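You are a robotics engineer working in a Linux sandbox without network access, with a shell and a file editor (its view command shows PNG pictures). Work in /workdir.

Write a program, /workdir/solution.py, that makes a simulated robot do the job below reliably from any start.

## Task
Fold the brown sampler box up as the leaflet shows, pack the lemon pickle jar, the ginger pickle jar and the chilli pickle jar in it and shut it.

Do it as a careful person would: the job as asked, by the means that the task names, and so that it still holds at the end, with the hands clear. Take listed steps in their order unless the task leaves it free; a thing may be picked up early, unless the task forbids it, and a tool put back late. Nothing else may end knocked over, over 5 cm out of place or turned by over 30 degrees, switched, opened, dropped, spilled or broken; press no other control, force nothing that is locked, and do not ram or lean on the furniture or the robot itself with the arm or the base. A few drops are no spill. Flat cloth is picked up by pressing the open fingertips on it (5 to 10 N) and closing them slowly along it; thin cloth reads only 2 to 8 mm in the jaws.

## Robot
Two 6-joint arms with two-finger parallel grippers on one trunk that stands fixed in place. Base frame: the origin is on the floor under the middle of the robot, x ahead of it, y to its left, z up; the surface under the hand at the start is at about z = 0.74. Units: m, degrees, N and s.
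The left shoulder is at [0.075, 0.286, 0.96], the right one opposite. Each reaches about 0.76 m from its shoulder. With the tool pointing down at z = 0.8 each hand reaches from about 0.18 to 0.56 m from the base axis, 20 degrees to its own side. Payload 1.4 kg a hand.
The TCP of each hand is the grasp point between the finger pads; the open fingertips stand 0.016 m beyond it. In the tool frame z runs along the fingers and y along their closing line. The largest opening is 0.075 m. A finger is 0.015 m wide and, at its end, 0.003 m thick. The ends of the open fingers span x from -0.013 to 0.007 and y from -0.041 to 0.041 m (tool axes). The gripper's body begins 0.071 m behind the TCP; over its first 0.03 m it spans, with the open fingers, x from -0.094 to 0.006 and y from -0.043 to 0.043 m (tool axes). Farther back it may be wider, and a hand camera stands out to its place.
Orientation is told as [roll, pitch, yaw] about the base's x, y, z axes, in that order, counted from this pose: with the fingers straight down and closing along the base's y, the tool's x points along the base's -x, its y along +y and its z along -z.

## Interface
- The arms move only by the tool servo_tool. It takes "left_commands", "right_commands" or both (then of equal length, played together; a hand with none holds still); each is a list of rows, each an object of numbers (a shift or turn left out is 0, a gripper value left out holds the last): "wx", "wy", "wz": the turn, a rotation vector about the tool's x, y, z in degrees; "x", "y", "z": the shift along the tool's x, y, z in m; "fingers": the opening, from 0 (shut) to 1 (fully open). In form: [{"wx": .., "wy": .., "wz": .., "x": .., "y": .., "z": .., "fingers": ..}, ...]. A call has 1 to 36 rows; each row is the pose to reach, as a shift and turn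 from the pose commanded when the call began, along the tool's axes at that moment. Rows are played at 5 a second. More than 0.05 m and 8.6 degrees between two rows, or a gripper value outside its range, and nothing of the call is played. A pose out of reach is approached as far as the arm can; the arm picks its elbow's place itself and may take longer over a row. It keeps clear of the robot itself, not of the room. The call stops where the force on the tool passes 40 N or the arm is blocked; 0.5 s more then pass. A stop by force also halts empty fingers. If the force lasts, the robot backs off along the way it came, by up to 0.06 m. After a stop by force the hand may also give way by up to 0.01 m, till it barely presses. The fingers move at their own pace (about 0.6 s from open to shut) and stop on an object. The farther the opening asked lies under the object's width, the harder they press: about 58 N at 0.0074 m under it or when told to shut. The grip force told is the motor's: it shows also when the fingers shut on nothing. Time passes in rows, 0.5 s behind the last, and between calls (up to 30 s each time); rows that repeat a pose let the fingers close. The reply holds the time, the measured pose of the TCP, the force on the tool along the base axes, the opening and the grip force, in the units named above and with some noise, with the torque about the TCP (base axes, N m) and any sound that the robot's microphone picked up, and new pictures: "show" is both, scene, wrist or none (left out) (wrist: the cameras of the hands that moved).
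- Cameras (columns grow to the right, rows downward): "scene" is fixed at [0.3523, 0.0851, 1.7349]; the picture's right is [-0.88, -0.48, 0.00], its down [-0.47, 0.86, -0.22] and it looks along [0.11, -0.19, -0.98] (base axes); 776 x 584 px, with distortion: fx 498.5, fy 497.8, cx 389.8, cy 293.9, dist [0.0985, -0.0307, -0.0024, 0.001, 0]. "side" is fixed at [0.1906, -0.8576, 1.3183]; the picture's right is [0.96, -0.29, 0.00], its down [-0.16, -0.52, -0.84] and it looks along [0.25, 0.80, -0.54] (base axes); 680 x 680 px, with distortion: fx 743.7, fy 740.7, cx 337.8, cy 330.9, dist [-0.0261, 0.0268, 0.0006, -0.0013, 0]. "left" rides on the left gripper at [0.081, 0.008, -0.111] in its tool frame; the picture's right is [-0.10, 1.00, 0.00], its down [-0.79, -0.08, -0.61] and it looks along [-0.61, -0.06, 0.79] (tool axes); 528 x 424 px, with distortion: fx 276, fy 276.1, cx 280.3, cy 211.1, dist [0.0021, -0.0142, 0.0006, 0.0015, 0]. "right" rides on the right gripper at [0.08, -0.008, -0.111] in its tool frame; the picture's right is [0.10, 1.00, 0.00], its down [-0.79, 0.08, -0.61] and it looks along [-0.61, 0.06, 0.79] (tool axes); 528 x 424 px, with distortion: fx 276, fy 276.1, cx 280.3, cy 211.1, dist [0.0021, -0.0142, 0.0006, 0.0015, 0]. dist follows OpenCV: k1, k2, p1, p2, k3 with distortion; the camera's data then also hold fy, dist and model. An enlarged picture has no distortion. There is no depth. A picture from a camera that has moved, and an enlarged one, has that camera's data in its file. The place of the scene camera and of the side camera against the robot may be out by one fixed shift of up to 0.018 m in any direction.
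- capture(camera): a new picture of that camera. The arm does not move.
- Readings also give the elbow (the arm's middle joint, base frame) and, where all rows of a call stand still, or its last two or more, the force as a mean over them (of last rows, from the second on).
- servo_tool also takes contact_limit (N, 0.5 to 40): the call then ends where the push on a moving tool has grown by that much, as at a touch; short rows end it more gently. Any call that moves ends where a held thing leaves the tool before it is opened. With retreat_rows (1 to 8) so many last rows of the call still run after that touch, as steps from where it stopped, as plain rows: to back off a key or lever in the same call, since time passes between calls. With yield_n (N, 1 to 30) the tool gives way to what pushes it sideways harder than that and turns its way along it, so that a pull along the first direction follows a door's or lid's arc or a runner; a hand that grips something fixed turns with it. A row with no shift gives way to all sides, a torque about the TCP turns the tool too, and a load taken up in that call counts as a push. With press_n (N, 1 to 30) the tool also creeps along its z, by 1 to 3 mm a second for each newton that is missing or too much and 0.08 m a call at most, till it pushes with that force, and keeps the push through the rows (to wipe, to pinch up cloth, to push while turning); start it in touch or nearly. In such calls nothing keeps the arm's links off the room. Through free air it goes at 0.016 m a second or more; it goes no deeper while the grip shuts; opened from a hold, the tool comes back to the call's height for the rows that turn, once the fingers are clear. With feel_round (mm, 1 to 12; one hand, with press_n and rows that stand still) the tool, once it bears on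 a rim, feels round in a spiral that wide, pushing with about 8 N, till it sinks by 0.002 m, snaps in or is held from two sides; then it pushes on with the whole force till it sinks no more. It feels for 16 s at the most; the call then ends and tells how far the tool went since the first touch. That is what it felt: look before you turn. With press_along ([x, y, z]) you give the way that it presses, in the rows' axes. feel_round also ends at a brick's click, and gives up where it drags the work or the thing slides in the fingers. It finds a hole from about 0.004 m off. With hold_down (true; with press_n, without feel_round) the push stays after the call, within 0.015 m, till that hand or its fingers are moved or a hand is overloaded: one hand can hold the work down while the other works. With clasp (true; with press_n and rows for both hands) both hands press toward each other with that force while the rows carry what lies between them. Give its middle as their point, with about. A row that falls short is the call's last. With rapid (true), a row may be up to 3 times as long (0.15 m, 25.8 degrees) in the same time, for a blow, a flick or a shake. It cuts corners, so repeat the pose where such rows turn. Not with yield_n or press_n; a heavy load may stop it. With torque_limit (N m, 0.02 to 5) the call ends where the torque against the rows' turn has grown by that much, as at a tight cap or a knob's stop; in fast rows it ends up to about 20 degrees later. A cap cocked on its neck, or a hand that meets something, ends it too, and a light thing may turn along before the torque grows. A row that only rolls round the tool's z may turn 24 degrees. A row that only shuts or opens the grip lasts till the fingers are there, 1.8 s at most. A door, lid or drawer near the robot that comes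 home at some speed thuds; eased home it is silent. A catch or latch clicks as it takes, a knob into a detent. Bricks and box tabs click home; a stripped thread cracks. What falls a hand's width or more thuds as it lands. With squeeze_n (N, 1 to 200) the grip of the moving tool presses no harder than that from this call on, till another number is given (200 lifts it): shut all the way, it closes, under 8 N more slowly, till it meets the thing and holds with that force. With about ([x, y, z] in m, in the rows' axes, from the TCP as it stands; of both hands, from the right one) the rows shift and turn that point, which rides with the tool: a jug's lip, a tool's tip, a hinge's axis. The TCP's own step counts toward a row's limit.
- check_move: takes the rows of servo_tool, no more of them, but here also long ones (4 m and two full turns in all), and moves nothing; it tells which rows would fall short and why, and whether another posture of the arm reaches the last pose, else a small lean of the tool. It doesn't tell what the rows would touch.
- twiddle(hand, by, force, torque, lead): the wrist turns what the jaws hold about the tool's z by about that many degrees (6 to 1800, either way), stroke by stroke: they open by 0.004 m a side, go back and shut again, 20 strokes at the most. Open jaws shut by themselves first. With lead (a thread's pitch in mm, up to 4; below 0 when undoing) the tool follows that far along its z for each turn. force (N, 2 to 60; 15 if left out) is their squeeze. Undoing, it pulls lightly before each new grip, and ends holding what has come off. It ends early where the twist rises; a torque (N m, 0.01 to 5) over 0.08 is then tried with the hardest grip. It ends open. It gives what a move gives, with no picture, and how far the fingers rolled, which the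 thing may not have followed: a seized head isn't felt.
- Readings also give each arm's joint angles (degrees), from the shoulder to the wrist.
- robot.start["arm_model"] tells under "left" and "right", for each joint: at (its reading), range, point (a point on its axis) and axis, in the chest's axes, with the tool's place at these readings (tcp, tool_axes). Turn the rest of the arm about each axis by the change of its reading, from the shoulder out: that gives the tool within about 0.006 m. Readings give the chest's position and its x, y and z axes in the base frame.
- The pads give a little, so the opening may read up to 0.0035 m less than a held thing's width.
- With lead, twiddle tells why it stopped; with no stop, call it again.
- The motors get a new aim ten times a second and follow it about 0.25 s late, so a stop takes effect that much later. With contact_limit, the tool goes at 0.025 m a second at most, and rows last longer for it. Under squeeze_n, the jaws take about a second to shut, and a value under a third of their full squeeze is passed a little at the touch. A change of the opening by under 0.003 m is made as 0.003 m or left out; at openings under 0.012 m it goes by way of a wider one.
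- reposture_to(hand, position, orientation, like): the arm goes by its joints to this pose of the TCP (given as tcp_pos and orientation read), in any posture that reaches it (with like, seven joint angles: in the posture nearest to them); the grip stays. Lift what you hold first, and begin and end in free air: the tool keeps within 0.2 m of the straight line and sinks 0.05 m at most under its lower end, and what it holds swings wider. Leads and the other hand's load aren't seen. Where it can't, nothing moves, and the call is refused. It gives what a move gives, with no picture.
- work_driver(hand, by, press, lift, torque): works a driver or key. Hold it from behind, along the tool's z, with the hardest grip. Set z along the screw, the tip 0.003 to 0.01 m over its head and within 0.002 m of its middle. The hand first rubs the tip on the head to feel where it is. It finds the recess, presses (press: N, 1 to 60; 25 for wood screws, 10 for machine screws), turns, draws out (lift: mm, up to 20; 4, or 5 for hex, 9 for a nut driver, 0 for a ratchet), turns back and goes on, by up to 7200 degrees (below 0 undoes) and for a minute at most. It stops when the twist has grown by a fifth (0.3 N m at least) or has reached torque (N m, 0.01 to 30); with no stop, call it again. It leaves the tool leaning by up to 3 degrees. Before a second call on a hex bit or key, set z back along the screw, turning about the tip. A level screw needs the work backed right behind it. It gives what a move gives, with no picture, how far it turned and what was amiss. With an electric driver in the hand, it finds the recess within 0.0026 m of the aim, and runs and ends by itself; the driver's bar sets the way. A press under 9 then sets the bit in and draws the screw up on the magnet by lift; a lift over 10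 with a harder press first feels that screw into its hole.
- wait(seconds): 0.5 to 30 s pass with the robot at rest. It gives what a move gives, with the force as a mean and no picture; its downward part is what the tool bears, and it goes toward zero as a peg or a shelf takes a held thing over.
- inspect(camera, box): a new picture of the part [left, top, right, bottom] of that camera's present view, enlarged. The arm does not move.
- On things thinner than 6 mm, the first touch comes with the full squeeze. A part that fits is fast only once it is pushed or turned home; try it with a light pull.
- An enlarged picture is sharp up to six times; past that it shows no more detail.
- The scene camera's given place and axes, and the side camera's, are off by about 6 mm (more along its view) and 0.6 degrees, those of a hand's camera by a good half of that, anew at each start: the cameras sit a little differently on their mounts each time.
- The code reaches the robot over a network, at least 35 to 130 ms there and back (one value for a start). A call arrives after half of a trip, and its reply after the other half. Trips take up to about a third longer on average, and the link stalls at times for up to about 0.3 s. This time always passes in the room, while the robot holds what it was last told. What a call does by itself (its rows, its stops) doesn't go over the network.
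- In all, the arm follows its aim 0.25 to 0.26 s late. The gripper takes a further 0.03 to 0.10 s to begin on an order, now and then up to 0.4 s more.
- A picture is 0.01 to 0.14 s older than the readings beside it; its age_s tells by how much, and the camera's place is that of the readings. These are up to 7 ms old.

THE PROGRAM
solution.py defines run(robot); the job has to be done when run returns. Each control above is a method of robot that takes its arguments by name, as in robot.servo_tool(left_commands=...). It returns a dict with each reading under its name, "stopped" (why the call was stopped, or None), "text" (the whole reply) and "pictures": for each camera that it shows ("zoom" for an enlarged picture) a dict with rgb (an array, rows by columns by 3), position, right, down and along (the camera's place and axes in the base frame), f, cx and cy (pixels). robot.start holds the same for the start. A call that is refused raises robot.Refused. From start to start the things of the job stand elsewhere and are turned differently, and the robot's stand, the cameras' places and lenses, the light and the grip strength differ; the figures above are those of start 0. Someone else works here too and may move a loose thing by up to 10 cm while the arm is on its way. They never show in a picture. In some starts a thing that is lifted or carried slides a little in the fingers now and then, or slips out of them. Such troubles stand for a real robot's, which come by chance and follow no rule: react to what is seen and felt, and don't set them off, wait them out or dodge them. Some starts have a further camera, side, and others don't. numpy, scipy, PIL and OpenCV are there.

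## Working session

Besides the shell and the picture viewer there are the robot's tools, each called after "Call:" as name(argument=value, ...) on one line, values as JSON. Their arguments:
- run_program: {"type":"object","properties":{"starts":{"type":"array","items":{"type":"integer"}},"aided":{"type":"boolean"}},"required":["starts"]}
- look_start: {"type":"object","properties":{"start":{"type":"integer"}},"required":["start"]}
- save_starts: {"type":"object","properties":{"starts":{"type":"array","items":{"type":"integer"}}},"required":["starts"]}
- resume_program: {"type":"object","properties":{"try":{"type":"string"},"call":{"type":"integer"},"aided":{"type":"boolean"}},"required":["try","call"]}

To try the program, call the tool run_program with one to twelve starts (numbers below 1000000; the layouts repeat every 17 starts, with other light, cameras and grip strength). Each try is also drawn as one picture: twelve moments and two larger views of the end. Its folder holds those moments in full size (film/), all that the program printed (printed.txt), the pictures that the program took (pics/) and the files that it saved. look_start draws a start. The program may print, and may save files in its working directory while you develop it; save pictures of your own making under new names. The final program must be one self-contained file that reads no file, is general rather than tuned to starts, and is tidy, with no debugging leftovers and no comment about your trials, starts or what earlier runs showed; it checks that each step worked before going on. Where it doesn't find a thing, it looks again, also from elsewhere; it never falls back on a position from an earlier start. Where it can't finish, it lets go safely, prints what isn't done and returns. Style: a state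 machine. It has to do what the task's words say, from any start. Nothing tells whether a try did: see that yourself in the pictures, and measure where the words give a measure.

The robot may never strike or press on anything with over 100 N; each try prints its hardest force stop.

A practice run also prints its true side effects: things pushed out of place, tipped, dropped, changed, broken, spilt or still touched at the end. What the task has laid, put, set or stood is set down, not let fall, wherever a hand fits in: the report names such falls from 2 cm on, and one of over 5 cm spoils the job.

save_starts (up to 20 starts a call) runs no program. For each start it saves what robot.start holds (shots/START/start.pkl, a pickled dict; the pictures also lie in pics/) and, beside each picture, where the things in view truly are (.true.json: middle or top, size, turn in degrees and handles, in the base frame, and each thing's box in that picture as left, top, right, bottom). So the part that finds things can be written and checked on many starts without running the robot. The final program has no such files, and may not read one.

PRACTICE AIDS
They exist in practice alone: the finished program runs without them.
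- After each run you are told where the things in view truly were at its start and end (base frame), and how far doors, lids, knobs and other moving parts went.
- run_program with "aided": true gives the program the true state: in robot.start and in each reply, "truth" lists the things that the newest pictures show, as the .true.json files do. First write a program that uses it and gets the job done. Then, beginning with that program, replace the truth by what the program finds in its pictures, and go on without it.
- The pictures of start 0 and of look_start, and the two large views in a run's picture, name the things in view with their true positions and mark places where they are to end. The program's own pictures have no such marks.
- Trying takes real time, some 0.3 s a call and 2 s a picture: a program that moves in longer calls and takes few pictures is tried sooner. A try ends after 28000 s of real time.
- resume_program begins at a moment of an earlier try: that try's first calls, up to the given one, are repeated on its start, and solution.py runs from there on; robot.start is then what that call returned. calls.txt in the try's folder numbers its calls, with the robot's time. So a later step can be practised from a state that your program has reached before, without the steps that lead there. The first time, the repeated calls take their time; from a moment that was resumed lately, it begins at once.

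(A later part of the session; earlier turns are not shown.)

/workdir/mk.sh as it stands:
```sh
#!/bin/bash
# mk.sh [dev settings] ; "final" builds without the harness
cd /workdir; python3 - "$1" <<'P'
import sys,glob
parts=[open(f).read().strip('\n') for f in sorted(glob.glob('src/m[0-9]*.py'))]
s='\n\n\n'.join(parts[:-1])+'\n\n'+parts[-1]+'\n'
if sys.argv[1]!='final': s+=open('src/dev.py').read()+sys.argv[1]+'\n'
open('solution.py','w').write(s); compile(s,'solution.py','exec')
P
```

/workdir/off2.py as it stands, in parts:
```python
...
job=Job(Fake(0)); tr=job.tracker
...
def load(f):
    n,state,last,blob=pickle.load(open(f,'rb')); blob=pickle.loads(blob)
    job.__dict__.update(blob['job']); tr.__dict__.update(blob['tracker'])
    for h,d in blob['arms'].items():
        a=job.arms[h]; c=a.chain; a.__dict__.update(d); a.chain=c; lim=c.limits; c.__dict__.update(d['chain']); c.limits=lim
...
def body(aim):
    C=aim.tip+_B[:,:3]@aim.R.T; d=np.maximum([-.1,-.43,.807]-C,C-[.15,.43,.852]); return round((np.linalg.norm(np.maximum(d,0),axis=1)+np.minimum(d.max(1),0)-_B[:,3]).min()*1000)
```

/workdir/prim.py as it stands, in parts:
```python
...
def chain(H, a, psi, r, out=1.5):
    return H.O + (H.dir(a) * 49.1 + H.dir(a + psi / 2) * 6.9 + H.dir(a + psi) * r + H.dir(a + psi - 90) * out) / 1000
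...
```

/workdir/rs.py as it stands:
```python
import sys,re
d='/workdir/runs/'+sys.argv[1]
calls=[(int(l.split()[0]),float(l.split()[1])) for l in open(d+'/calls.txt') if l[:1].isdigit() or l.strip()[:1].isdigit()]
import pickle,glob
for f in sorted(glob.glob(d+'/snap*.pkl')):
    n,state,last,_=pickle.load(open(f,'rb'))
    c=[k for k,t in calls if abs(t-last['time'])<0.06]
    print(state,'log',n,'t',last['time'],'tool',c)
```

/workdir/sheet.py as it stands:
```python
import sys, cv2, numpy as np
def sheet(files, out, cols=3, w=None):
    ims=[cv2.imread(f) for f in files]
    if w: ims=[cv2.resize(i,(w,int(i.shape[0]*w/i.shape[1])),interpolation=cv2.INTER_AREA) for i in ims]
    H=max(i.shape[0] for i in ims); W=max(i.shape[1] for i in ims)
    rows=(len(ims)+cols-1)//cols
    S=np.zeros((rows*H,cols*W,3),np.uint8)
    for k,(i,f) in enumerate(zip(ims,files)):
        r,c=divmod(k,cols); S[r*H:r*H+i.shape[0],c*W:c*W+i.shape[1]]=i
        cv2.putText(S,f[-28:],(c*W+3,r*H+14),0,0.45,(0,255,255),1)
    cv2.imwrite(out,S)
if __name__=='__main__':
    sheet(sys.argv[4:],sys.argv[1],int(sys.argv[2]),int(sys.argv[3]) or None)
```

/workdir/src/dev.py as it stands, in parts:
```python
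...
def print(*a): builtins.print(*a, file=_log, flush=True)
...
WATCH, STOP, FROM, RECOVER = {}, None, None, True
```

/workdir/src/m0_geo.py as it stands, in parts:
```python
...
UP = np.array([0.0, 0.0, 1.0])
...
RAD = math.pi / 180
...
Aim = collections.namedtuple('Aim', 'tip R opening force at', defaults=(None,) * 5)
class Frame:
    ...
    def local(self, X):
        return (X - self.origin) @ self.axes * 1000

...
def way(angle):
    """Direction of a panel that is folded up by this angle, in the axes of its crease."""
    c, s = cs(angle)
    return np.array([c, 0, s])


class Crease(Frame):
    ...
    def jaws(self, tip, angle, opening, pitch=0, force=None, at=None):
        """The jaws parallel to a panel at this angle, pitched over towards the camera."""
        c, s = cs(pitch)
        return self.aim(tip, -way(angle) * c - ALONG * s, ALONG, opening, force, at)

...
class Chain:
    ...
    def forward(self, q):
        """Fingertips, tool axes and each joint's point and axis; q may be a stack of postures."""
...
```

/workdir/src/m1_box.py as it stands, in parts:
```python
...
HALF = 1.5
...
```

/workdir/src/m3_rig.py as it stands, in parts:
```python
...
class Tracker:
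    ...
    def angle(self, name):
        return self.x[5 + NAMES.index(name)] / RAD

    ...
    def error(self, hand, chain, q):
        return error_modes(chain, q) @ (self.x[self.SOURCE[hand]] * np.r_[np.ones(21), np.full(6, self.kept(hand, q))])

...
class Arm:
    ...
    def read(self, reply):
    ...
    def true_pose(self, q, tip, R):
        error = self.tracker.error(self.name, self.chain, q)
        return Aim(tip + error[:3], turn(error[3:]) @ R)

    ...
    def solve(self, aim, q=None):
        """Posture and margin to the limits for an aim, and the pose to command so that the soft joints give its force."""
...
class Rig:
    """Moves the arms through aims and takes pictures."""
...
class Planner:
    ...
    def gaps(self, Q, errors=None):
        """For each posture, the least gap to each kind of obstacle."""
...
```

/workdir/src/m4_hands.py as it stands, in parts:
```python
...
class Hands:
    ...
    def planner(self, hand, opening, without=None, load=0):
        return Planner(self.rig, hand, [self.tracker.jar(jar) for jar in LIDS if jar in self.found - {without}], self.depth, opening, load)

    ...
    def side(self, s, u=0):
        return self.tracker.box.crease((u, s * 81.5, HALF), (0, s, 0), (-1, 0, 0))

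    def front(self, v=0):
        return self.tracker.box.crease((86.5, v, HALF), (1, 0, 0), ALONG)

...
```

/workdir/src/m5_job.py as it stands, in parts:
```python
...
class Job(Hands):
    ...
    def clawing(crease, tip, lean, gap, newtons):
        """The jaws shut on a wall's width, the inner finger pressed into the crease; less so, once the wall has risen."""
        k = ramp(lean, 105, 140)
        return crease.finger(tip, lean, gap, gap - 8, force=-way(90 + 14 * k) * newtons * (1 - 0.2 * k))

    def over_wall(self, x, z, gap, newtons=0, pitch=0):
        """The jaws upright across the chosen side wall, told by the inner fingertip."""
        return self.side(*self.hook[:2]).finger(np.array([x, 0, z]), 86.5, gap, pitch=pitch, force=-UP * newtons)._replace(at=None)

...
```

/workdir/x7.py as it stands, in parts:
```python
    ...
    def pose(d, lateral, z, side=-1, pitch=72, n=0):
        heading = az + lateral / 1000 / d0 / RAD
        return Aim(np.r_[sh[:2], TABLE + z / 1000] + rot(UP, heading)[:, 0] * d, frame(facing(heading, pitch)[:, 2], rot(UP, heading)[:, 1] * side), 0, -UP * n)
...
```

View /workdir/v/a.png

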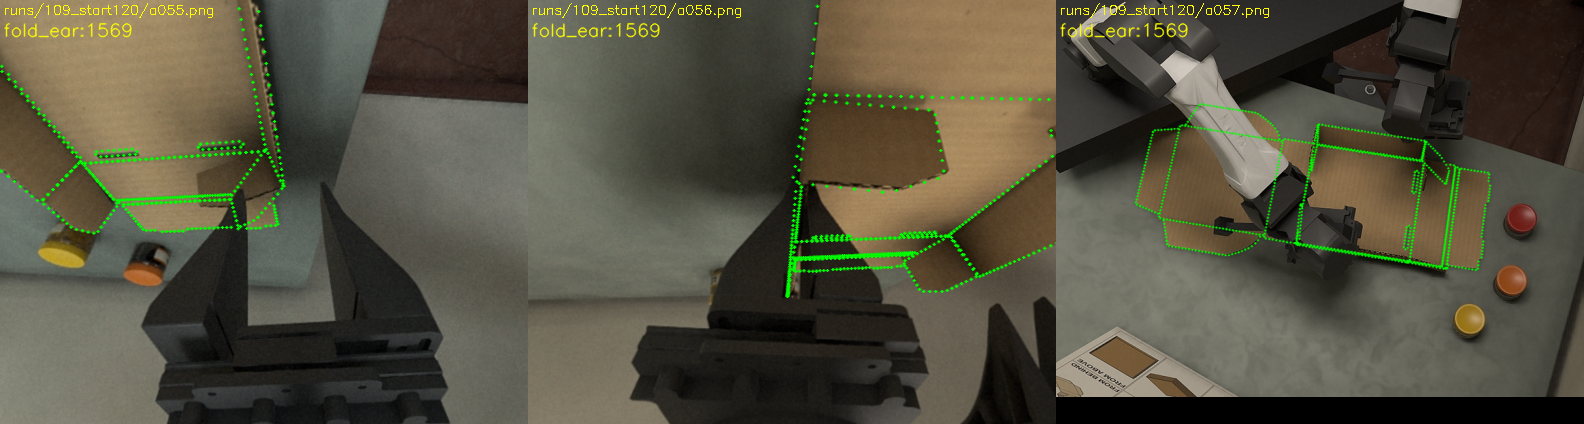

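```bash
cd /workdir && R=runs/109_start119; grep "^1[34][0-9] " $R/trace.txt | head; grep "^20[0-3] " $R/trace.txt; python3 - <<'P'
exec(open('/workdir/off2.py').read())
import glob
for run in ('119','120','121','123','124','126','112'):
  for f in sorted(glob.glob('/workdir/runs/109_start%s/snap*.pkl'%run)):
    st=pickle.load(open(f,'rb'))[1]
    if st=='lock_front' or run=='119' and st=='recover':
        load(f); self=job; arm=job.arms['left']
        def beside(angle, up=0): return self.side(1, 45).jaws(way(angle) * 38 + way(angle - 90) * 5 + UP * up, min(angle, 86) / 2 + 40, 0)
        def low(u, z): return self.front(25).jaws((u - 86.5, 0, z - HALF), 47, 0, 18)
        out=[]
        for a in (beside(40,45),beside(40),beside(70),low(205,70),low(212,40),low(210,11),low(168,9)):
            q,m,(t,R)=arm.solve(a); out.append((body(a),body(Aim(t,R)),round(m)))
        print(run,tr.x[:2]*1000,round(tr.heading),out, (t-a.tip)*1000); break
P
```

```text
130 fold_ear:1567 l tip[ 56. -45.  88.] F[ 0.  3. -2.] |4| w0.0 g45
134 press_far_wall<front_ears:1561 r tip[-40. -83.  25.] F[-4. -1.  7.] |8| w2.0 g58
135 carry<roll_front:1645 r tip[-140.  -88.   24.] F[ 2. -2.  6.] |7| w2.0 g58
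138 travel<approach:1121 l tip[ 47. 113.  68.] F[-0. -2. -0.] |2| w0.0 g45
140 get_under_front:1626 l tip[ 47. 114.  30.] F[0. 0. 2.] |2| w0.0 g45
144 free_hand:1981 r tip[-44. -83.  23.] F[-2.  1.  1.] |3| w16.0 g0
145 free_hand:1981 r tip[-57. -87.  50.] F[ 1.  0. -2.] |3| w16.0 g0
146 free_hand:1981 r tip[-58. -86.  99.] F[ 1. -1. -2.] |3| w16.0 g0
147 free_hand:1981 l tip[ 48. 114.  28.] F[ 0. -0. -0.] |1| w0.0 g44
148 free_hand:1981 l tip[ 48. 130.  55.] F[-1. -2. -3.] |3| w0.0 g45
200 travel<approach:1121 l tip[ 48. 114.  29.] F[-0. -0.  1.] |1| w0.0 g41
119 [ 337. -121.] 53 [(46, 46, 14), (10, 3, 14), (54, 48, 15), (211, 207, 38), (213, 209, 41), (211, 208, 41), (186, 183, 42)] [-5.  4. -5.]
120 [ 335. -124.] 53 [(44, 45, 12), (8, 11, 11), (52, 51, 13), (208, 208, 41), (210, 211, 41), (209, 209, 41), (183, 183, 42)] [  1. -13.  -4.]
121 [ 338. -121.] 53 [(47, 49, 14), (10, 10, 14), (54, 56, 15), (211, 215, 36), (213, 217, 39), (212, 215, 42), (186, 190, 42)] [ 2.  2. -6.]
123 [ 338. -117.] 53 [(45, 39, 11), (9, 6, 10), (54, 48, 12), (207, 199, 41), (209, 200, 42), (208, 199, 42), (183, 173, 42)] [-9.  2. -4.]
124 [ 340. -117.] 53 [(48, 55, 12), (11, 16, 12), (55, 60, 13), (211, 213, 42), (213, 215, 42), (211, 214, 42), (186, 188, 42)] [ 7. -4. -2.]
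126 [ 335. -122.] 53 [(42, 45, 13), (8, 7, 13), (52, 50, 14), (205, 206, 42), (207, 208, 42), (205, 207, 42), (180, 181, 43)] [ 2. -1. -7.]
112 [ 337. -122.] 53 [(45, 49, 11), (9, 17, 10), (53, 63, 12), (209, 209, 36), (211, 210, 39), (210, 208, 39), (184, 183, 40)] [-2.  1.  1.]
```

```bash
cd /workdir && R=runs/109_start122; cat $R/log.txt | cut -c1-170 | head -60; awk '$1>=23 && $1<=53' $R/trace.txt; python3 sheet.py v/a.png 3 528 $R/a015.png $R/a017.png $R/a019.png $R/a020.png $R/a022.png $R/a032.png
```

```text
== survey call 0 t0 cpu1
  a0 S survey:1402 s0.81 z0 box(433 -123 70 t0) err(3 17 -0.4)
  a1 R survey:1409 s0.78 z3 err(3 13 -0.4)
  a3 L survey:1409 s0.70 z7 err(6 8 -0.3)
== clear_table call 14 t32 cpu6
== side_walls call 15 t32 cpu7
== pull_blank call 15 t32 cpu7
  a8 SR pull_blank:1470 0:22.8/0.84 box(389 -108 70 t0)
== clear_table call 23 t52 cpu11
== side_walls call 24 t52 cpu12
== claw_wall call 24 t52 cpu12
  a11 SR approach<claw_wall:1492 0:20.1/0.75 err(6 10 0.4)
  a13 R claw_wall:1506 0:4.5/0.68 [Fwa 26] Fwa=26-1 err(-0 4 -0.6)
== claw_wall call 33 t82 cpu15
  a14 R approach<claw_wall:1492 0:2.3/0.55 15:4.5/0.69 err(9 11 -0.2)
  a15 R claw_wall:1506 0:6.0/0.69 [Fwa 44] Fwa=45-2 box(393 -109 71 t0) err(-0 4 -0.2)
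== claw_wall call 41 t104 cpu16
  a16 R approach<claw_wall:1492 0:0.0/0.00 15:4.1/0.65 err(15 16 0.1)
  a17 SR approach<claw_wall:1492 0:13.6/0.83 err(7 11 0.0)
== pinch_wall call 46 t107 cpu17
TROUBLE the far wall is not in the jaws [('pinch_wall', 1514), ('pinch', 1131)]
  a20-22  box(390 -107 72 t0) err(10 9 -1.0)
pinch_wall: the far wall is not in the jaws
== recover call 52 t114 cpu18
  a23 S look_round:2017 0:23.4/0.85 err(6 11 -0.4)
== clear_table call 65 t137 cpu20
== side_walls call 66 t137 cpu20
== claw_wall call 66 t137 cpu20
== pinch_wall call 68 t143 cpu21
TROUBLE the far wall is not in the jaws [('pinch_wall', 1514), ('pinch', 1131)]
  a30-32 
pinch_wall: the far wall is not in the jaws
== recover call 74 t149 cpu21
== clear_table call 87 t173 cpu24
== side_walls call 88 t173 cpu25
== claw_wall call 88 t173 cpu25
  a39 R approach<claw_wall:1492 0:0.0/0.00 15:4.7/0.66 err(-8 -4 -0.7)
  a40 R approach<claw_wall:1492 0:0.0/0.00 15:3.5/0.80 err(14 -1 -0.6)
  a41 R approach<claw_wall:1492 0:0.0/0.00 15:2.6/0.62 err(-16 -10 -1.1)
TROUBLE the box does not stay where it was seen [('claw_wall', 1492), ('approach', 1125)]
  a42-44 
claw_wall: the box does not stay where it was seen
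== recover call 97 t184 cpu28
  a45 S look_round:2017 0:23.3/0.85 err(6 11 -0.2)
== clear_table call 110 t208 cpu31
== side_walls call 111 t208 cpu31
== claw_wall call 111 t208 cpu31
== pinch_wall call 113 t214 cpu32
TROUBLE the far wall is not in the jaws [('pinch_wall', 1514), ('pinch', 1131)]
  a52-54 
END call 119 t219 cpu33
23 travel<rest:1054 r tip[-347.   10.  208.] F[ 0.  1. -2.] |2| w75.1 g0
25 travel<approach:1121 r tip[  25. -104.   44.] F[-6.  6.  2.] |9| w75.1 g0
28 claw_wall:1496 r tip[  26. -103.    2.] F[ 3. -1. 12.] |12| w74.9 g0
29 claw_wall:1499 r tip[  29. -104.   -0.] F[ 1. -2. 25.] |25| w50.6 g6
30 claw_wall:1501 r tip[  29. -104.   -0.] F[-1. -2. 24.] |25| w49.3 g20
31 claw_wall:1503 r tip[ 25. -95.  22.] F[-2.  3. 23.] |23| w44.6 g21
32 claw_wall:1504 r tip[  25. -104.   43.] F[ 6. -6. -1.] |8| w74.0 g0
34 travel<approach:1121 r tip[  25. -103.   42.] F[ 1. -1. -1.] |2| w74.0 g0
36 claw_wall:1496 r tip[  24. -104.    3.] F[-2.  3. 14.] |15| w73.6 g0
37 claw_wall:1499 r tip[  26. -105.    1.] F[-2.  2. 22.] |22| w49.9 g2
38 claw_wall:1501 r tip[  28. -104.    1.] F[-1.  0. 22.] |23| w39.8 g21
39 claw_wall:1503 r tip[ 22. -94.  20.] F[-3.  8. 23.] |24| w37.3 g20
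40 claw_wall:1504 r tip[  27. -107.   47.] F[ 5. -6. -0.] |8| w73.8 g0
42 travel<approach:1121 r tip[  26. -105.   44.] F[-7.  7.  0.] |10| w73.8 g0
44 travel<approach:1121 r tip[  22. -100.   40.] F[ 1. -2. -2.] |3| w73.8 g0
47 pinch_wall:1512 r tip[  36. -123.   35.] F[-5.  4. 39.] |39| w54.7 g0
48 pinch_wall:1513 r tip[  35. -103.   45.] F[ 2. -3.  0.] |4| w7.6 g0
49 pinch<pinch_wall:1514 r tip[  35. -103.   44.] F[ 3. -3. -0.] |4| w0.0 g44
53 free_hand:1981 r tip[  43. -121.   72.] F[ 0. -1.  0.] |1| w0.0 g43
```

View /workdir/v/a.png

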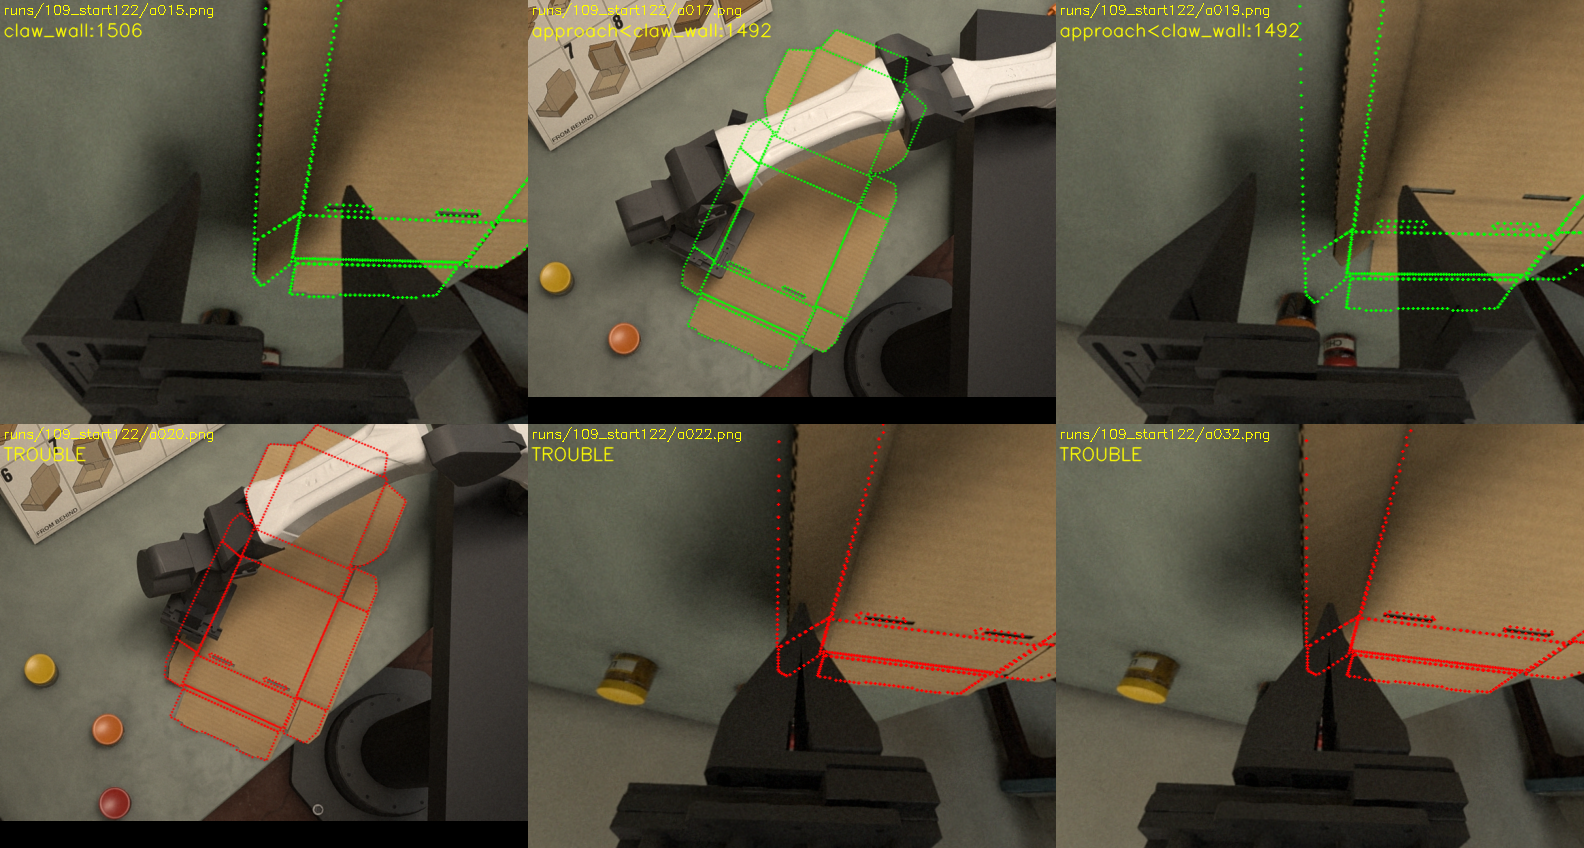

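```bash
cd /workdir && python3 - <<'P'
exec(open('/workdir/off2.py').read())
np.set_printoptions(precision=1)
for n in ('024','033','041','046','052','068','074','113'):
    load('/workdir/runs/109_start122/snap%s.pkl'%n); arm=job.arms['right']; B=tr.box
    print(n,'q',arm.joints,'cmd-read',(arm.command[0]-arm.reading[0])*1000,'err',tr.error('right',arm.chain,arm.q)[:3]*1000@B.axes,tr.error('right',arm.chain,arm.q)[3:]/RAD@B.axes,'boxz',round((tr.x[2]-.74)*1000,1), 'tip',B.local(arm.pose.tip))
    print('    ',tr.x[53:80])
    if n=='046':
        for at in ((-14, 20, 73.5), (-14, 7, 73.5), (-8, 6, 55),(-3,18,8)):
            a=job.over_wall(*at,pitch=16); q,m,(t,R)=arm.solve(a,arm.q); print('   ',B.local(a.tip),q/RAD,m,B.local(t),B.local(arm.true_pose(q,t,R).tip))
print(arm.chain.limits/RAD)
P
```

```text
024 q [-25.7   2.1   0.  106.3  73.3  91.5 -25.9] cmd-read [1.4 1.2 1. ] err [ 4.8 -7.1 -0.2] [-1.7 -1.2 -0.5] boxz -0.3 tip [-346.9   10.1  208.2]
     [ 0.   0.4  0.3  0.4 -0.  -0.1 -0.9 -0.6  0.2  0.  -0.1 -0.1 -0.2  0.3  0.1  0.   0.1  0.1 -0.1  0.1  0.  -0.2  0.3 -0.2 -0.  -0.4 -1.2]
033 q [ 25.7  71.6   0.   33.5  79.3  88.7 -45.2] cmd-read [ 0.3 -0.6  0.4] err [12.2 -0.9  1.6] [-1.2 -2.2 -1. ] boxz -0.3 tip [  33.9 -108.6   45.4]
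     [-0.2  0.4  0.3  0.2 -0.1  0.1 -1.  -0.6  0.3  0.1 -0.1  0.1  0.2  0.5  0.1  0.   0.1  0.1 -0.3  0.1  0.2 -0.3  0.7  0.3 -0.2 -1.  -1. ]
041 q [ 25.5  74.4   0.   27.3  82.7  88.3 -45.9] cmd-read [-3.2 -0.9 -2.8] err [13.1 -1.4  2.8] [-1.3 -2.4 -1. ] boxz -0.2 tip [  36.  -108.4   49.1]
     [-0.2  0.4  0.2  0.3 -0.2  0.1 -1.  -0.5  0.3  0.  -0.1  0.1  0.3  0.5  0.1  0.   0.5 -0.  -0.4  0.   0.2  0.1  1.1  0.8  0.2 -1.3 -1. ]
046 q [ 25.8  79.5   0.   18.5  86.1  89.  -43.8] cmd-read [5.3 1.7 3.1] err [ 7.7  3.2 -0.3] [-1.1 -1.8 -0.8] boxz -0.3 tip [  25.  -101.4   39.4]
     [-0.3  0.3  0.4 -0.  -0.   0.2 -1.1 -0.6  0.4  0.  -0.1  0.5  0.4  0.5 -0.1  0.   0.3  0.1  0.7  0.3  0.2 -2.7 -0.8 -0.8 -0.5 -0.6 -0.4]
    [  25.  -104.2   19.3] [ 21.2  58.1  64.9  51.3  76.5 -49. ] 35.656846922824585 [  14.9 -103.6   16.1] [  24.8 -104.1   18.8]
    [  25.  -104.2    6.3] [ 21.2  59.3  65.7  49.4  76.5 -49. ] 37.64482922004555 [  14.9 -103.5    3.1] [  24.8 -104.1    5.8]
    [  25.  -100.9    5.8] [ 21.4  58.7  67.   48.6  76.6 -48.7] 38.41897919519338 [  14.8 -100.3    2.6] [  24.8 -100.9    5.4]
    [ 25.  -82.5  19.3] [ 22.9  53.8  73.2  46.9  76.8 -47.2] 40.089651721179216 [ 14.6 -81.9  16. ] [ 24.8 -82.5  18.8]
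052 q [ 23.   49.6   0.   75.6  42.   79.  -47.9] cmd-read [-22.9  -2.8 -25.8] err [10.6 -1.   3.9] [-1.  -2.1 -0.4] boxz -0.3 tip [  35.1 -103.1   43.8]
     [-0.3  0.3  0.4 -0.  -0.   0.2 -1.1 -0.6  0.4  0.  -0.1  0.5  0.4  0.5 -0.1  0.   0.3  0.1  0.7  0.3  0.2 -2.7 -0.8 -0.8 -0.5 -0.6 -0.4]
068 q [ 25.8  69.9   0.   29.1  79.5  90.  -46.5] cmd-read [-21.   -2.7 -31.6] err [11.2 -3.2  2.1] [-1.  -2.1 -0.7] boxz -0.3 tip [  34.9 -126.3   77. ]
     [-0.3  0.2  0.4 -0.2 -0.1  0.2 -1.1 -0.6  0.3  0.1 -0.1  0.4  0.3  0.4 -0.1  0.   0.4  0.   0.6  0.5  0.3  1.4 -0.   0.3  0.1 -0.1 -0.7]
074 q [ 23.5  48.8   0.   77.   41.5  79.  -47.5] cmd-read [-23.1  -3.  -26.6] err [11.2 -2.6  4.2] [-1.  -2.2 -0.3] boxz -0.3 tip [  35.  -103.3   44.6]
     [-0.3  0.2  0.4 -0.2 -0.1  0.2 -1.1 -0.6  0.3  0.1 -0.1  0.4  0.3  0.4 -0.1  0.   0.4  0.   0.6  0.5  0.3  1.4 -0.   0.3  0.1 -0.1 -0.7]
113 q [ 26.   70.6   0.   28.8  80.2  90.3 -46.2] cmd-read [-18.   -2.  -28.9] err [17.3 -2.7  5.4] [-1.5 -2.9 -0.7] boxz -0.2 tip [  39.4 -123.1   76.4]
     [-0.2  0.4 -0.1 -0.  -0.5  0.3 -0.9 -0.7  0.3  0.1 -0.2  0.3  0.5  0.4  0.1  0.   1.4 -0.4  0.2 -0.   0.3  2.4  3.   1.5  1.  -1.7 -0.8]
[[-147.  172.]
 [ -87.  117.]
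 [  15.  174.]
 [ -87.   87.]
 [   3.  177.]
 [-117.  117.]]
```

```bash
cd /workdir && python3 rs.py 109_start122 | head -9; cat > x9.py <<'P'
_call=Rig.call
def call(s,control,**k):
    r=_call(s,control,**k)
    if control=='servo_tool': print(k.get('right_commands')[-1], len(k.get('right_commands'))); print('\n'.join(l for l in r['text'].split('\n') if not l.startswith(('left','chest'))), (s.arms['right'].command[0]*1000))
    return r
Rig.call=call
WATCH={};RECOVER=False;FROM='claw_wall'
P
./mk.sh "$(cat x9.py)"
```

```text
survey log 0 t 0.0 tool []
clear_table log 14 t 32.0 tool [14, 15]
pull_blank log 15 t 32.0 tool [14, 15]
clear_table log 23 t 51.6 tool [23, 24]
claw_wall log 24 t 51.6 tool [23, 24]
claw_wall log 33 t 82.4 tool [32]
claw_wall log 41 t 103.9 tool [40]
pinch_wall log 46 t 107.4 tool [44, 45]
recover log 52 t 114.0 tool [49]
```

Call:
resume_program(try="109_start122", call=40, aided=true)

```text
start 122: the program ran to its end; ended at 234 s after 54 calls; force stops 0; side effects: none; picture: runs/110_start122/film.png
truly, at the start (base frame, m): brown sampler box middle [0.433, -0.123, 0.741], turned 160.0 degrees; lemon pickle jar middle [0.723, 0.001, 0.76], turned 47.0 degrees; brown sampler box inside top [0.433, -0.124, 0.743], turned 160.0 degrees; ginger pickle jar middle [0.615, 0.078, 0.76], turned 175.0 degrees; chilli pickle jar middle [0.593, 0.179, 0.76], turned 28.0 degrees; brown sampler box right side middle [0.334, -0.086, 0.741], turned to 0.0 degrees (shut 90.0, open 0.0); brown sampler box right back ear middle [0.296, -0.19, 0.741], turned to 0.0 degrees (shut 90.0, open 0.0); brown sampler box back wall middle [0.395, -0.227, 0.741], turned to -0.0 degrees (shut 90.0, open 0.0); brown sampler box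 right front ear middle [0.373, 0.019, 0.741], turned to -0.0 degrees (shut 90.0, open 0.0); brown sampler box right lid wing middle [0.267, -0.297, 0.741], turned to 0.0 degrees (shut 90.0, open 0.0); brown sampler box front wall middle [0.472, -0.018, 0.741], turned to -0.0 degrees (shut 90.0, open 0.0); brown sampler box lid middle [0.359, -0.327, 0.741], turned to 0.0 degrees (shut 90.0, open 0.0); brown sampler box wall top middle [0.481, 0.008, 0.741], turned to -0.0 degrees (shut 90.0, open 0.0); brown sampler box left side middle [0.533, -0.159, 0.741], turned to 0.0 degrees (shut 90.0, open 0.0); brown sampler box left back ear middle [0.495, -0.263, 0.741], turned to 0.0 degrees (shut 90.0, open 0.0); brown sampler box inner wall middle [0.491, 0.034, 0.741], turned to 0.0 degrees (shut 90.0, open 0.0)
truly, at the end (base frame, m): brown sampler box middle [0.395, -0.061, 0.742], turned 145.0 degrees; lemon pickle jar middle [0.723, 0.001, 0.76], turned 47.0 degrees; brown sampler box inside top [0.394, -0.062, 0.743], turned 145.0 degrees; ginger pickle jar middle [0.615, 0.078, 0.76], turned 175.0 degrees; chilli pickle jar middle [0.593, 0.179, 0.76], turned 28.0 degrees; brown sampler box inner wall middle [0.491, 0.075, 0.742], turned to -0.1 degrees (shut 90.0, open 0.0); brown sampler box wall top middle [0.475, 0.053, 0.742], turned to -0.0 degrees (shut 90.0, open 0.0); brown sampler box right side middle [0.326, -0.012, 0.766], turned to 83.5 degrees (shut 90.0, open 0.0); brown sampler box right back ear middle [0.262, -0.103, 0.766], turned to -0.7 degrees (shut 90.0, open 0.0); brown sampler box right front ear middle [0.39, 0.08, 0.766], turned to -0.8 degrees (shut 90.0, open 0.0); brown sampler box front wall middle [0.459, 0.03, 0.742], turned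 to 0.3 degrees (shut 90.0, open 0.0); brown sampler box left front ear middle [0.532, -0.02, 0.765], turned to -8.7 degrees (shut 90.0, open 0.0); brown sampler box back wall middle [0.331, -0.152, 0.742], turned to -0.2 degrees (shut 90.0, open 0.0); brown sampler box right lid wing middle [0.189, -0.186, 0.742], turned to 0.8 degrees (shut 90.0, open 0.0); brown sampler box left side middle [0.463, -0.109, 0.766], turned to 84.5 degrees (shut 90.0, open 0.0); brown sampler box left back ear middle [0.403, -0.202, 0.766], turned to -8.7 degrees (shut 90.0, open 0.0)
truly, parts that move: brown sampler box right side turns from 90 (shut) to 0 (open) degrees: 0 at the start, 0 to 142.5 on the way, 83.5 at the end; brown sampler box right back ear turns from 90 (shut) to 0 (open) degrees: 0 at the start, -13.5 to 0.6 on the way, -0.7 at the end; brown sampler box back wall turns from 90 (shut) to 0 (open) degrees: -0 at the start, -0.6 to 0.5 on the way, -0.2 at the end; brown sampler box right front ear turns from 90 (shut) to 0 (open) degrees: -0 at the start, -13.3 to 0.3 on the way, -0.8 at the end; brown sampler box right lid wing turns from 90 (shut) to 0 (open) degrees: 0 at the start, 0 to 0.8 on the way, 0.8 at the end; brown sampler box front wall turns from 90 (shut) to 0 (open) degrees: -0 at the start, -0 to 0.7 on the way, 0.3 at the end; brown sampler box lid turns from 90 (shut) to 0 (open) degrees: 0 at the start, -0.3 to 0.3 on the way, 0.2 at the end; brown sampler box wall top turns from 90 (shut) to 0 (open) degrees: -0 at the start, -0.1 to -0 on the way, -0 at the end
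```

```bash
cd /workdir && head -75 runs/110_start122/log.txt | cut -c1-330 | grep -v "^right_torque\|^right_width\|^right_grip\|^right_elbow\|^head"
```

```text
resumed 0.0008 /workdir/runs/109_start122/snap041.pkl
== claw_wall call 41 t104 cpu1
{'x': 0.008914803877944136, 'y': 0.0014261547686821782, 'z': 0.002799079894171147, 'wx': -0.07916821007713026, 'wy': 0.43982363430424165, 'wz': -0.019598413768571136, 'fingers': 0.98} 2
time: 105.0
right_tcp_pos: [0.4964, -0.1262, 0.7962]
right_orientation: [4.8, 2.6, 71.5]
right_ft_force: [-7.2, -3.2, 0.4]
right_joint angles: [25.1, 70.8, 0.0, 36.0, 78.4, 88.6, -46.3]
right joints allow a turn about the tool's z of: [30.0, -70.0] [ 498. -119.  783.]
  a0 R approach<claw_wall:1492 0:0.0/0.00 15:4.5/0.66 Fwa=45-2 box(393 -109 71 t0) err(13 14 0.0)
{'x': -0.013860318542366917, 'y': -0.008598617116704513, 'z': -0.0031483972833180264, 'wx': 0.7723785625300467, 'wy': -0.9675244992603239, 'wz': -0.29046725368650533, 'fingers': 0.98} 4
time: 106.8
right_tcp_pos: [0.5105, -0.1151, 0.8024]
right_orientation: [3.4, 0.9, 72.0]
right_ft_force: [0.3, -0.9, 1.6]
right_joint angles: [25.5, 79.4, 0.0, 16.8, 86.9, 88.4, -46.5]
right joints allow a turn about the tool's z of: [0.0, -70.0] [ 494. -127.  781.]
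  a1 R approach<claw_wall:1492 0:0.0/0.00 15:5.3/0.67 err(-5 -0 -0.4)
{'x': 0.019177629845389496, 'y': 0.01220293880706653, 'z': 0.002843821646806614, 'wx': -0.6929284849530915, 'wy': 0.8313476974123729, 'wz': 0.5763143177541011, 'fingers': 0.98} 5
time: 108.8
right_tcp_pos: [0.4941, -0.1295, 0.7965]
right_orientation: [3.9, 1.7, 71.5]
right_ft_force: [-8.2, -3.0, 0.4]
right_joint angles: [24.9, 66.4, 0.0, 44.3, 73.2, 88.6, -46.6]
right joints allow a turn about the tool's z of: [170.0, -70.0] [ 507. -117.  783.]
  a2 SR approach<claw_wall:1492 0:14.3/0.85 err(6 9 0.1)
== pinch_wall call 48 t109 cpu2
{'x': -0.005934113655579483, 'y': -0.0038664230781870015, 'z': 0.041178567514623045, 'wx': 0.14703936734432463, 'wy': -16.128239487874502, 'wz': -0.06215919538691007, 'fingers': 0.7333333333333333} 4
time: 111.7
right_tcp_pos: [0.494, -0.1273, 0.7578]
right_orientation: [4.2, -13.7, 70.1]
right_ft_force: [3.7, 0.7, 2.7]
right_joint angles: [21.0, 56.6, 0.0, 71.1, 46.4, 76.9, -48.9]
right joints allow a turn about the tool's z of: [170.0, -70.0] [ 489. -131.  781.]
   ! pinch_wall:1513 stopped in row 6 (right hand): the held thing left the tool
{'x': -0.003573334600582426, 'y': 0.018953500692696034, 'z': -0.011698692012006962, 'wx': 0.082924967793402, 'wy': -0.005142324025799876, 'wz': 0.0014350093092275736, 'fingers': 0.10666666666666667} 6
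time: 114.3
right_tcp_pos: [0.4728, -0.1208, 0.7681]
right_orientation: [5.0, -13.6, 70.2]
right_ft_force: [0.2, -0.5, 1.8]
right_joint angles: [22.6, 52.2, 0.0, 77.0, 45.2, 76.6, -47.5]
right joints allow a turn about the tool's z of: [170.0, -70.0]
stopped in row 6 (right hand): the held thing left the tool; the commanded pose is now the measured one [ 492. -123.  740.]
{'x': -0.0010414566617533505, 'y': -0.002227512331665924, 'z': -0.0012165058330491673, 'wx': 0.395863938908121, 'wy': -0.08390278007189074, 'wz': 0.03502254547526475, 'fingers': 0.10666666666666667} 3
time: 115.5
right_tcp_pos: [0.4738, -0.1219, 0.7689]
right_orientation: [5.2, -13.6, 70.0]
right_ft_force: [-4.5, -0.3, -1.0]
right_joint angles: [22.3, 52.3, 0.0, 76.6, 45.6, 76.5, -47.6]
right joints allow a turn about the tool's z of: [170.0, -70.0] [ 473. -117.  753.]
{'x': 0.0001166038329036177, 'y': 0.00037136925519609595, 'z': 0.0018146795149122797, 'wx': 1.501762314796255, 'wy': -0.017298919116675294, 'wz': -0.40878263612590787, 'fingers': 0.0} 4
```

```bash
cd /workdir && R=runs/109_start124; grep -n "claw\|==" $R/log.txt | sed -n 3,32p | cut -c1-190; grep "lock_front" $R/trace.txt; grep -B1 -A3 "roll_front:166" $R/trace.txt | head -40
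```

```text
10:== clear_table call 26 t49 cpu9
11:== side_walls call 27 t49 cpu9
12:== claw_wall call 27 t49 cpu10
13:  a12 R claw_wall:1506 0:5.7/0.80 [Fwa 26] Fwa=26+0
14:== claw_wall call 36 t73 cpu11
15:   ! claw_wall:1503 stopped in row 5 (right hand): the held thing left the tool
16:  a14 R claw_wall:1506 0:5.6/0.77 [Fwa 54] Fwa=55-2 box(305 -91 46 t0)
17:== claw_wall call 45 t90 cpu12
18:== pinch_wall call 48 t93 cpu13
21:== bend_wall call 55 t102 cpu13
23:== side_walls call 60 t123 cpu15
24:== claw_wall call 60 t123 cpu15
25:  a21 SR approach<claw_wall:1492 0:18.4/0.75 Fwa=86-5
26:  a23 R claw_wall:1506 0:2.5/0.73 [Nwa 27] Nwa=27-0
27:== claw_wall call 69 t153 cpu18
28:   ! claw_wall:1503 the right forearm leant on something, up to 15 N
29:   ! claw_wall:1504 the right forearm leant on something, up to 12 N
30:  a25 R claw_wall:1506 0:5.2/0.79 [Nwa 53] Nwa=57-4 box(403 -116 47 t0)
31:== claw_wall call 77 t172 cpu20
32:  a26 R approach<claw_wall:1492 0:4.0/0.77 Fwa=86-2
33:== pinch_wall call 79 t173 cpu20
36:== bend_wall call 86 t183 cpu22
38:== side_walls call 91 t205 cpu24
39:== back_ears call 91 t205 cpu24
44:== front_ears call 109 t249 cpu35
49:== roll_front call 132 t292 cpu43
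54:== lock_front call 156 t348 cpu48
59:== recover call 179 t382 cpu49
63:== clear_table call 196 t431 cpu70
65:== roll_front call 197 t431 cpu70
159 lock_front:1687 r tip[ 81. -48.  53.] F[ 4. -1. 15.] |16| w0.0 g43
160 lock_front:1690 r tip[ 80. -48.  52.] F[ 3. -1. 22.] |22| w0.0 g43
162 lock_front:1690 r tip[ 80. -48.  51.] F[-2.  0. 23.] |23| w0.0 g42
164 lock_front:1690 r tip[ 79. -48.  50.] F[ 2. -1. 26.] |26| w0.0 g42
166 lock_front:1690 r tip[ 79. -47.  50.] F[-2.  1. 28.] |29| w0.0 g42
168 lock_front:1690 r tip[ 79. -47.  49.] F[-1.  1. 29.] |29| w0.0 g42
170 lock_front:1690 r tip[ 79. -47.  49.] F[-1.  1. 27.] |28| w0.0 g43
172 lock_front:1690 r tip[ 78. -46.  49.] F[ 2. -0. 30.] |30| w0.0 g42
174 lock_front:1690 r tip[ 78. -46.  48.] F[-2.  1. 29.] |29| w0.0 g43
176 lock_front:1692 r tip[ 80. -47.  98.] F[ 4. -2. -2.] |4| w0.0 g42
222 lock_front:1687 r tip[ 81. -47.  54.] F[ 4. -0. 17.] |18| w0.0 g43
223 lock_front:1690 r tip[ 81. -47.  52.] F[-2.  2. 19.] |20| w0.0 g42
225 lock_front:1692 r tip[ 80. -47.  99.] F[-7.  3. -0.] |8| w0.0 g43
227 let_go<lock_front:1698 l tip[82. 57. 86.] F[ 1. -1. -3.] |3| w28.2 g0
150 roll_front:1658 l tip[69. 23. 20.] F[-0.  4.  4.] |5| w31.2 g2
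151 roll_front:1661 l tip[80. 22. 13.] F[-6. -2.  6.] |9| w9.0 g45
153 roll_front:1668 l tip[80. 35. 22.] F[-2. -4. -2.] |4| w8.8 g34
154 roll_front:1670 l tip[80. 35. 22.] F[-1. -4. -1.] |4| w8.8 g35
155 press_far_wall<roll_front:1673 r tip[-48. -78.  18.] F[-7.  4. 18.] |19| w2.2 g56
156 let_go<roll_front:1674 r tip[-59. -78.  88.] F[ 1. -1. -3.] |3| w28.2 g0
--
213 roll_front:1658 l tip[75. 26. 17.] F[0. 2. 0.] |2| w31.9 g0
214 roll_front:1661 l tip[83. 26. 10.] F[-5. -3.  2.] |6| w8.8 g52
216 roll_front:1668 l tip[81. 37. 20.] F[-0. -2.  0.] |2| w8.4 g56
217 roll_front:1670 l tip[82. 37. 20.] F[-0. -2. -0.] |2| w9.0 g10
218 press_far_wall<roll_front:1673 r tip[-43. -81.  20.] F[-2.  0. 10.] |10| w2.0 g56
219 let_go<roll_front:1674 r tip[-55. -82.  90.] F[ 0.  1. -2.] |2| w27.9 g0
```

```bash
cd /workdir && for s in 112 120 121 123 124 126; do echo $s $(grep "roll_front:1668\|roll_front:1670" runs/109_start$s/trace.txt | awk '{print $(NF-1),$NF}') "|" $(grep "lock_front:1690" runs/109_start$s/trace.txt | awk '{print $(NF-2)}'); done; python3 - <<'P'
exec(open('/workdir/off2.py').read())
load('/workdir/runs/109_start124/snap069.pkl'); print(job.hook,tr.x[:2]*1000,tr.heading)
s,u,top=job.hook; crease=job.side(s,u); arm=job.arms['right']
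q=arm.q
for lean in (90,120,135,145):
    a=job.clawing(crease,np.zeros(3),lean,38,22); q,m,(t,R)=arm.solve(a,q); P=arm.chain.forward(q)[2]
    print(lean,q/RAD,m,P[2]*1000,P[3]*1000,{k:round(g[0]*1000) for k,g in job.planner('right',40).gaps(q[None]).items()})
print(tr.angle('far wall'))
P
grep "^7[0-7] " runs/109_start124/trace.txt
```

```text
112 w8.6 g54 w9.4 g9 |
120 w8.5 g58 w9.2 g9 | |22|
121 w8.6 g56 w9.2 g9 | |19|
123 w8.7 g56 w9.2 g9 | |23|
124 w8.8 g34 w8.8 g35 w8.4 g56 w9.0 g10 | |22| |23| |26| |29| |29| |28| |30| |29| |20|
126 w8.6 g48 w9.1 g9 | |19|
[1, -50, 145] [ 397. -118.] 46.648309268746104
90 [ 44.  35. 113.  28.  90.  -4.] 59.01402703086049 [ 183. -179. 1175.] [312. -53. 999.] {'table': 0, 'wall': 304, 'jar': 220, 'leaflet': 174, 'chest': 53, 'head': 87, 'card': -4, 'arm': 203}
120 [ 30.  42. 104.  39.  61. -21.] 47.87073288442433 [ 232. -202. 1155.] [ 392. -110.  983.] {'table': -2, 'wall': 302, 'jar': 219, 'leaflet': 157, 'chest': 104, 'head': 139, 'card': -5, 'arm': 279}
135 [ 24.  51.  95.  51.  49. -32.] 35.76015307198392 [ 267. -208. 1125.] [ 436. -133.  954.] {'table': -3, 'wall': 303, 'jar': 205, 'leaflet': 109, 'chest': 127, 'head': 174, 'card': -5, 'arm': 313}
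145 [ 21.  59.  87.  63.  42. -42.] 24.323972122785957 [ 291. -212. 1095.] [ 465. -145.  925.] {'table': -4, 'wall': 300, 'jar': 201, 'leaflet': 72, 'chest': 133, 'head': 198, 'card': -5, 'arm': 329}
81.71124420916085
70 travel<approach:1121 r tip[-50. 104.  42.] F[ 1. -0. -2.] |2| w73.5 g0
72 claw_wall:1496 r tip[-50. 105.   3.] F[-2. -3. 17.] |18| w73.0 g0
73 claw_wall:1499 r tip[-50. 105.   2.] F[ 2. -0. 22.] |22| w50.4 g3
74 claw_wall:1501 r tip[-50. 103.   2.] F[ 2.  0. 21.] |21| w35.2 g6
75 claw_wall:1503 r tip[-52.  91.  12.] F[-7.  3. 18.] |19| w27.5 g0
76 claw_wall:1504 r tip[-51. 104.  42.] F[ 1.  1. -1.] |2| w73.5 g0
```

```bash
cd /workdir && R=runs/109_start124; ls $R/film; python3 sheet.py v/a.png 2 776 $R/pics/003_scene.png $(ls $R/pics/*scene.png | sed -n 6p) $R/a021.png $R/a029.png; cat $R/pics/003_scene.json
```

```text
00_0s.png
01_31s.png
02_49s.png
03_90s.png
04_128s.png
05_202s.png
06_258s.png
07_371s.png
08_457s.png
09_633s.png
10_690s.png
11_773s.png
{"position": [0.0818, 0.1932, 2.0919], "right": [-0.6247, -0.7809, 0.0], "down": [-0.7417, 0.5934, -0.3126], "along": [0.2441, -0.1953, -0.9499], "f": 764.4, "cx": 389.8, "cy": 293.9, "fy": 763.3, "dist": [0.0985, -0.0307, -0.0024, 0.001, 0], "model": "radial", "age_s": 0.038}
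```

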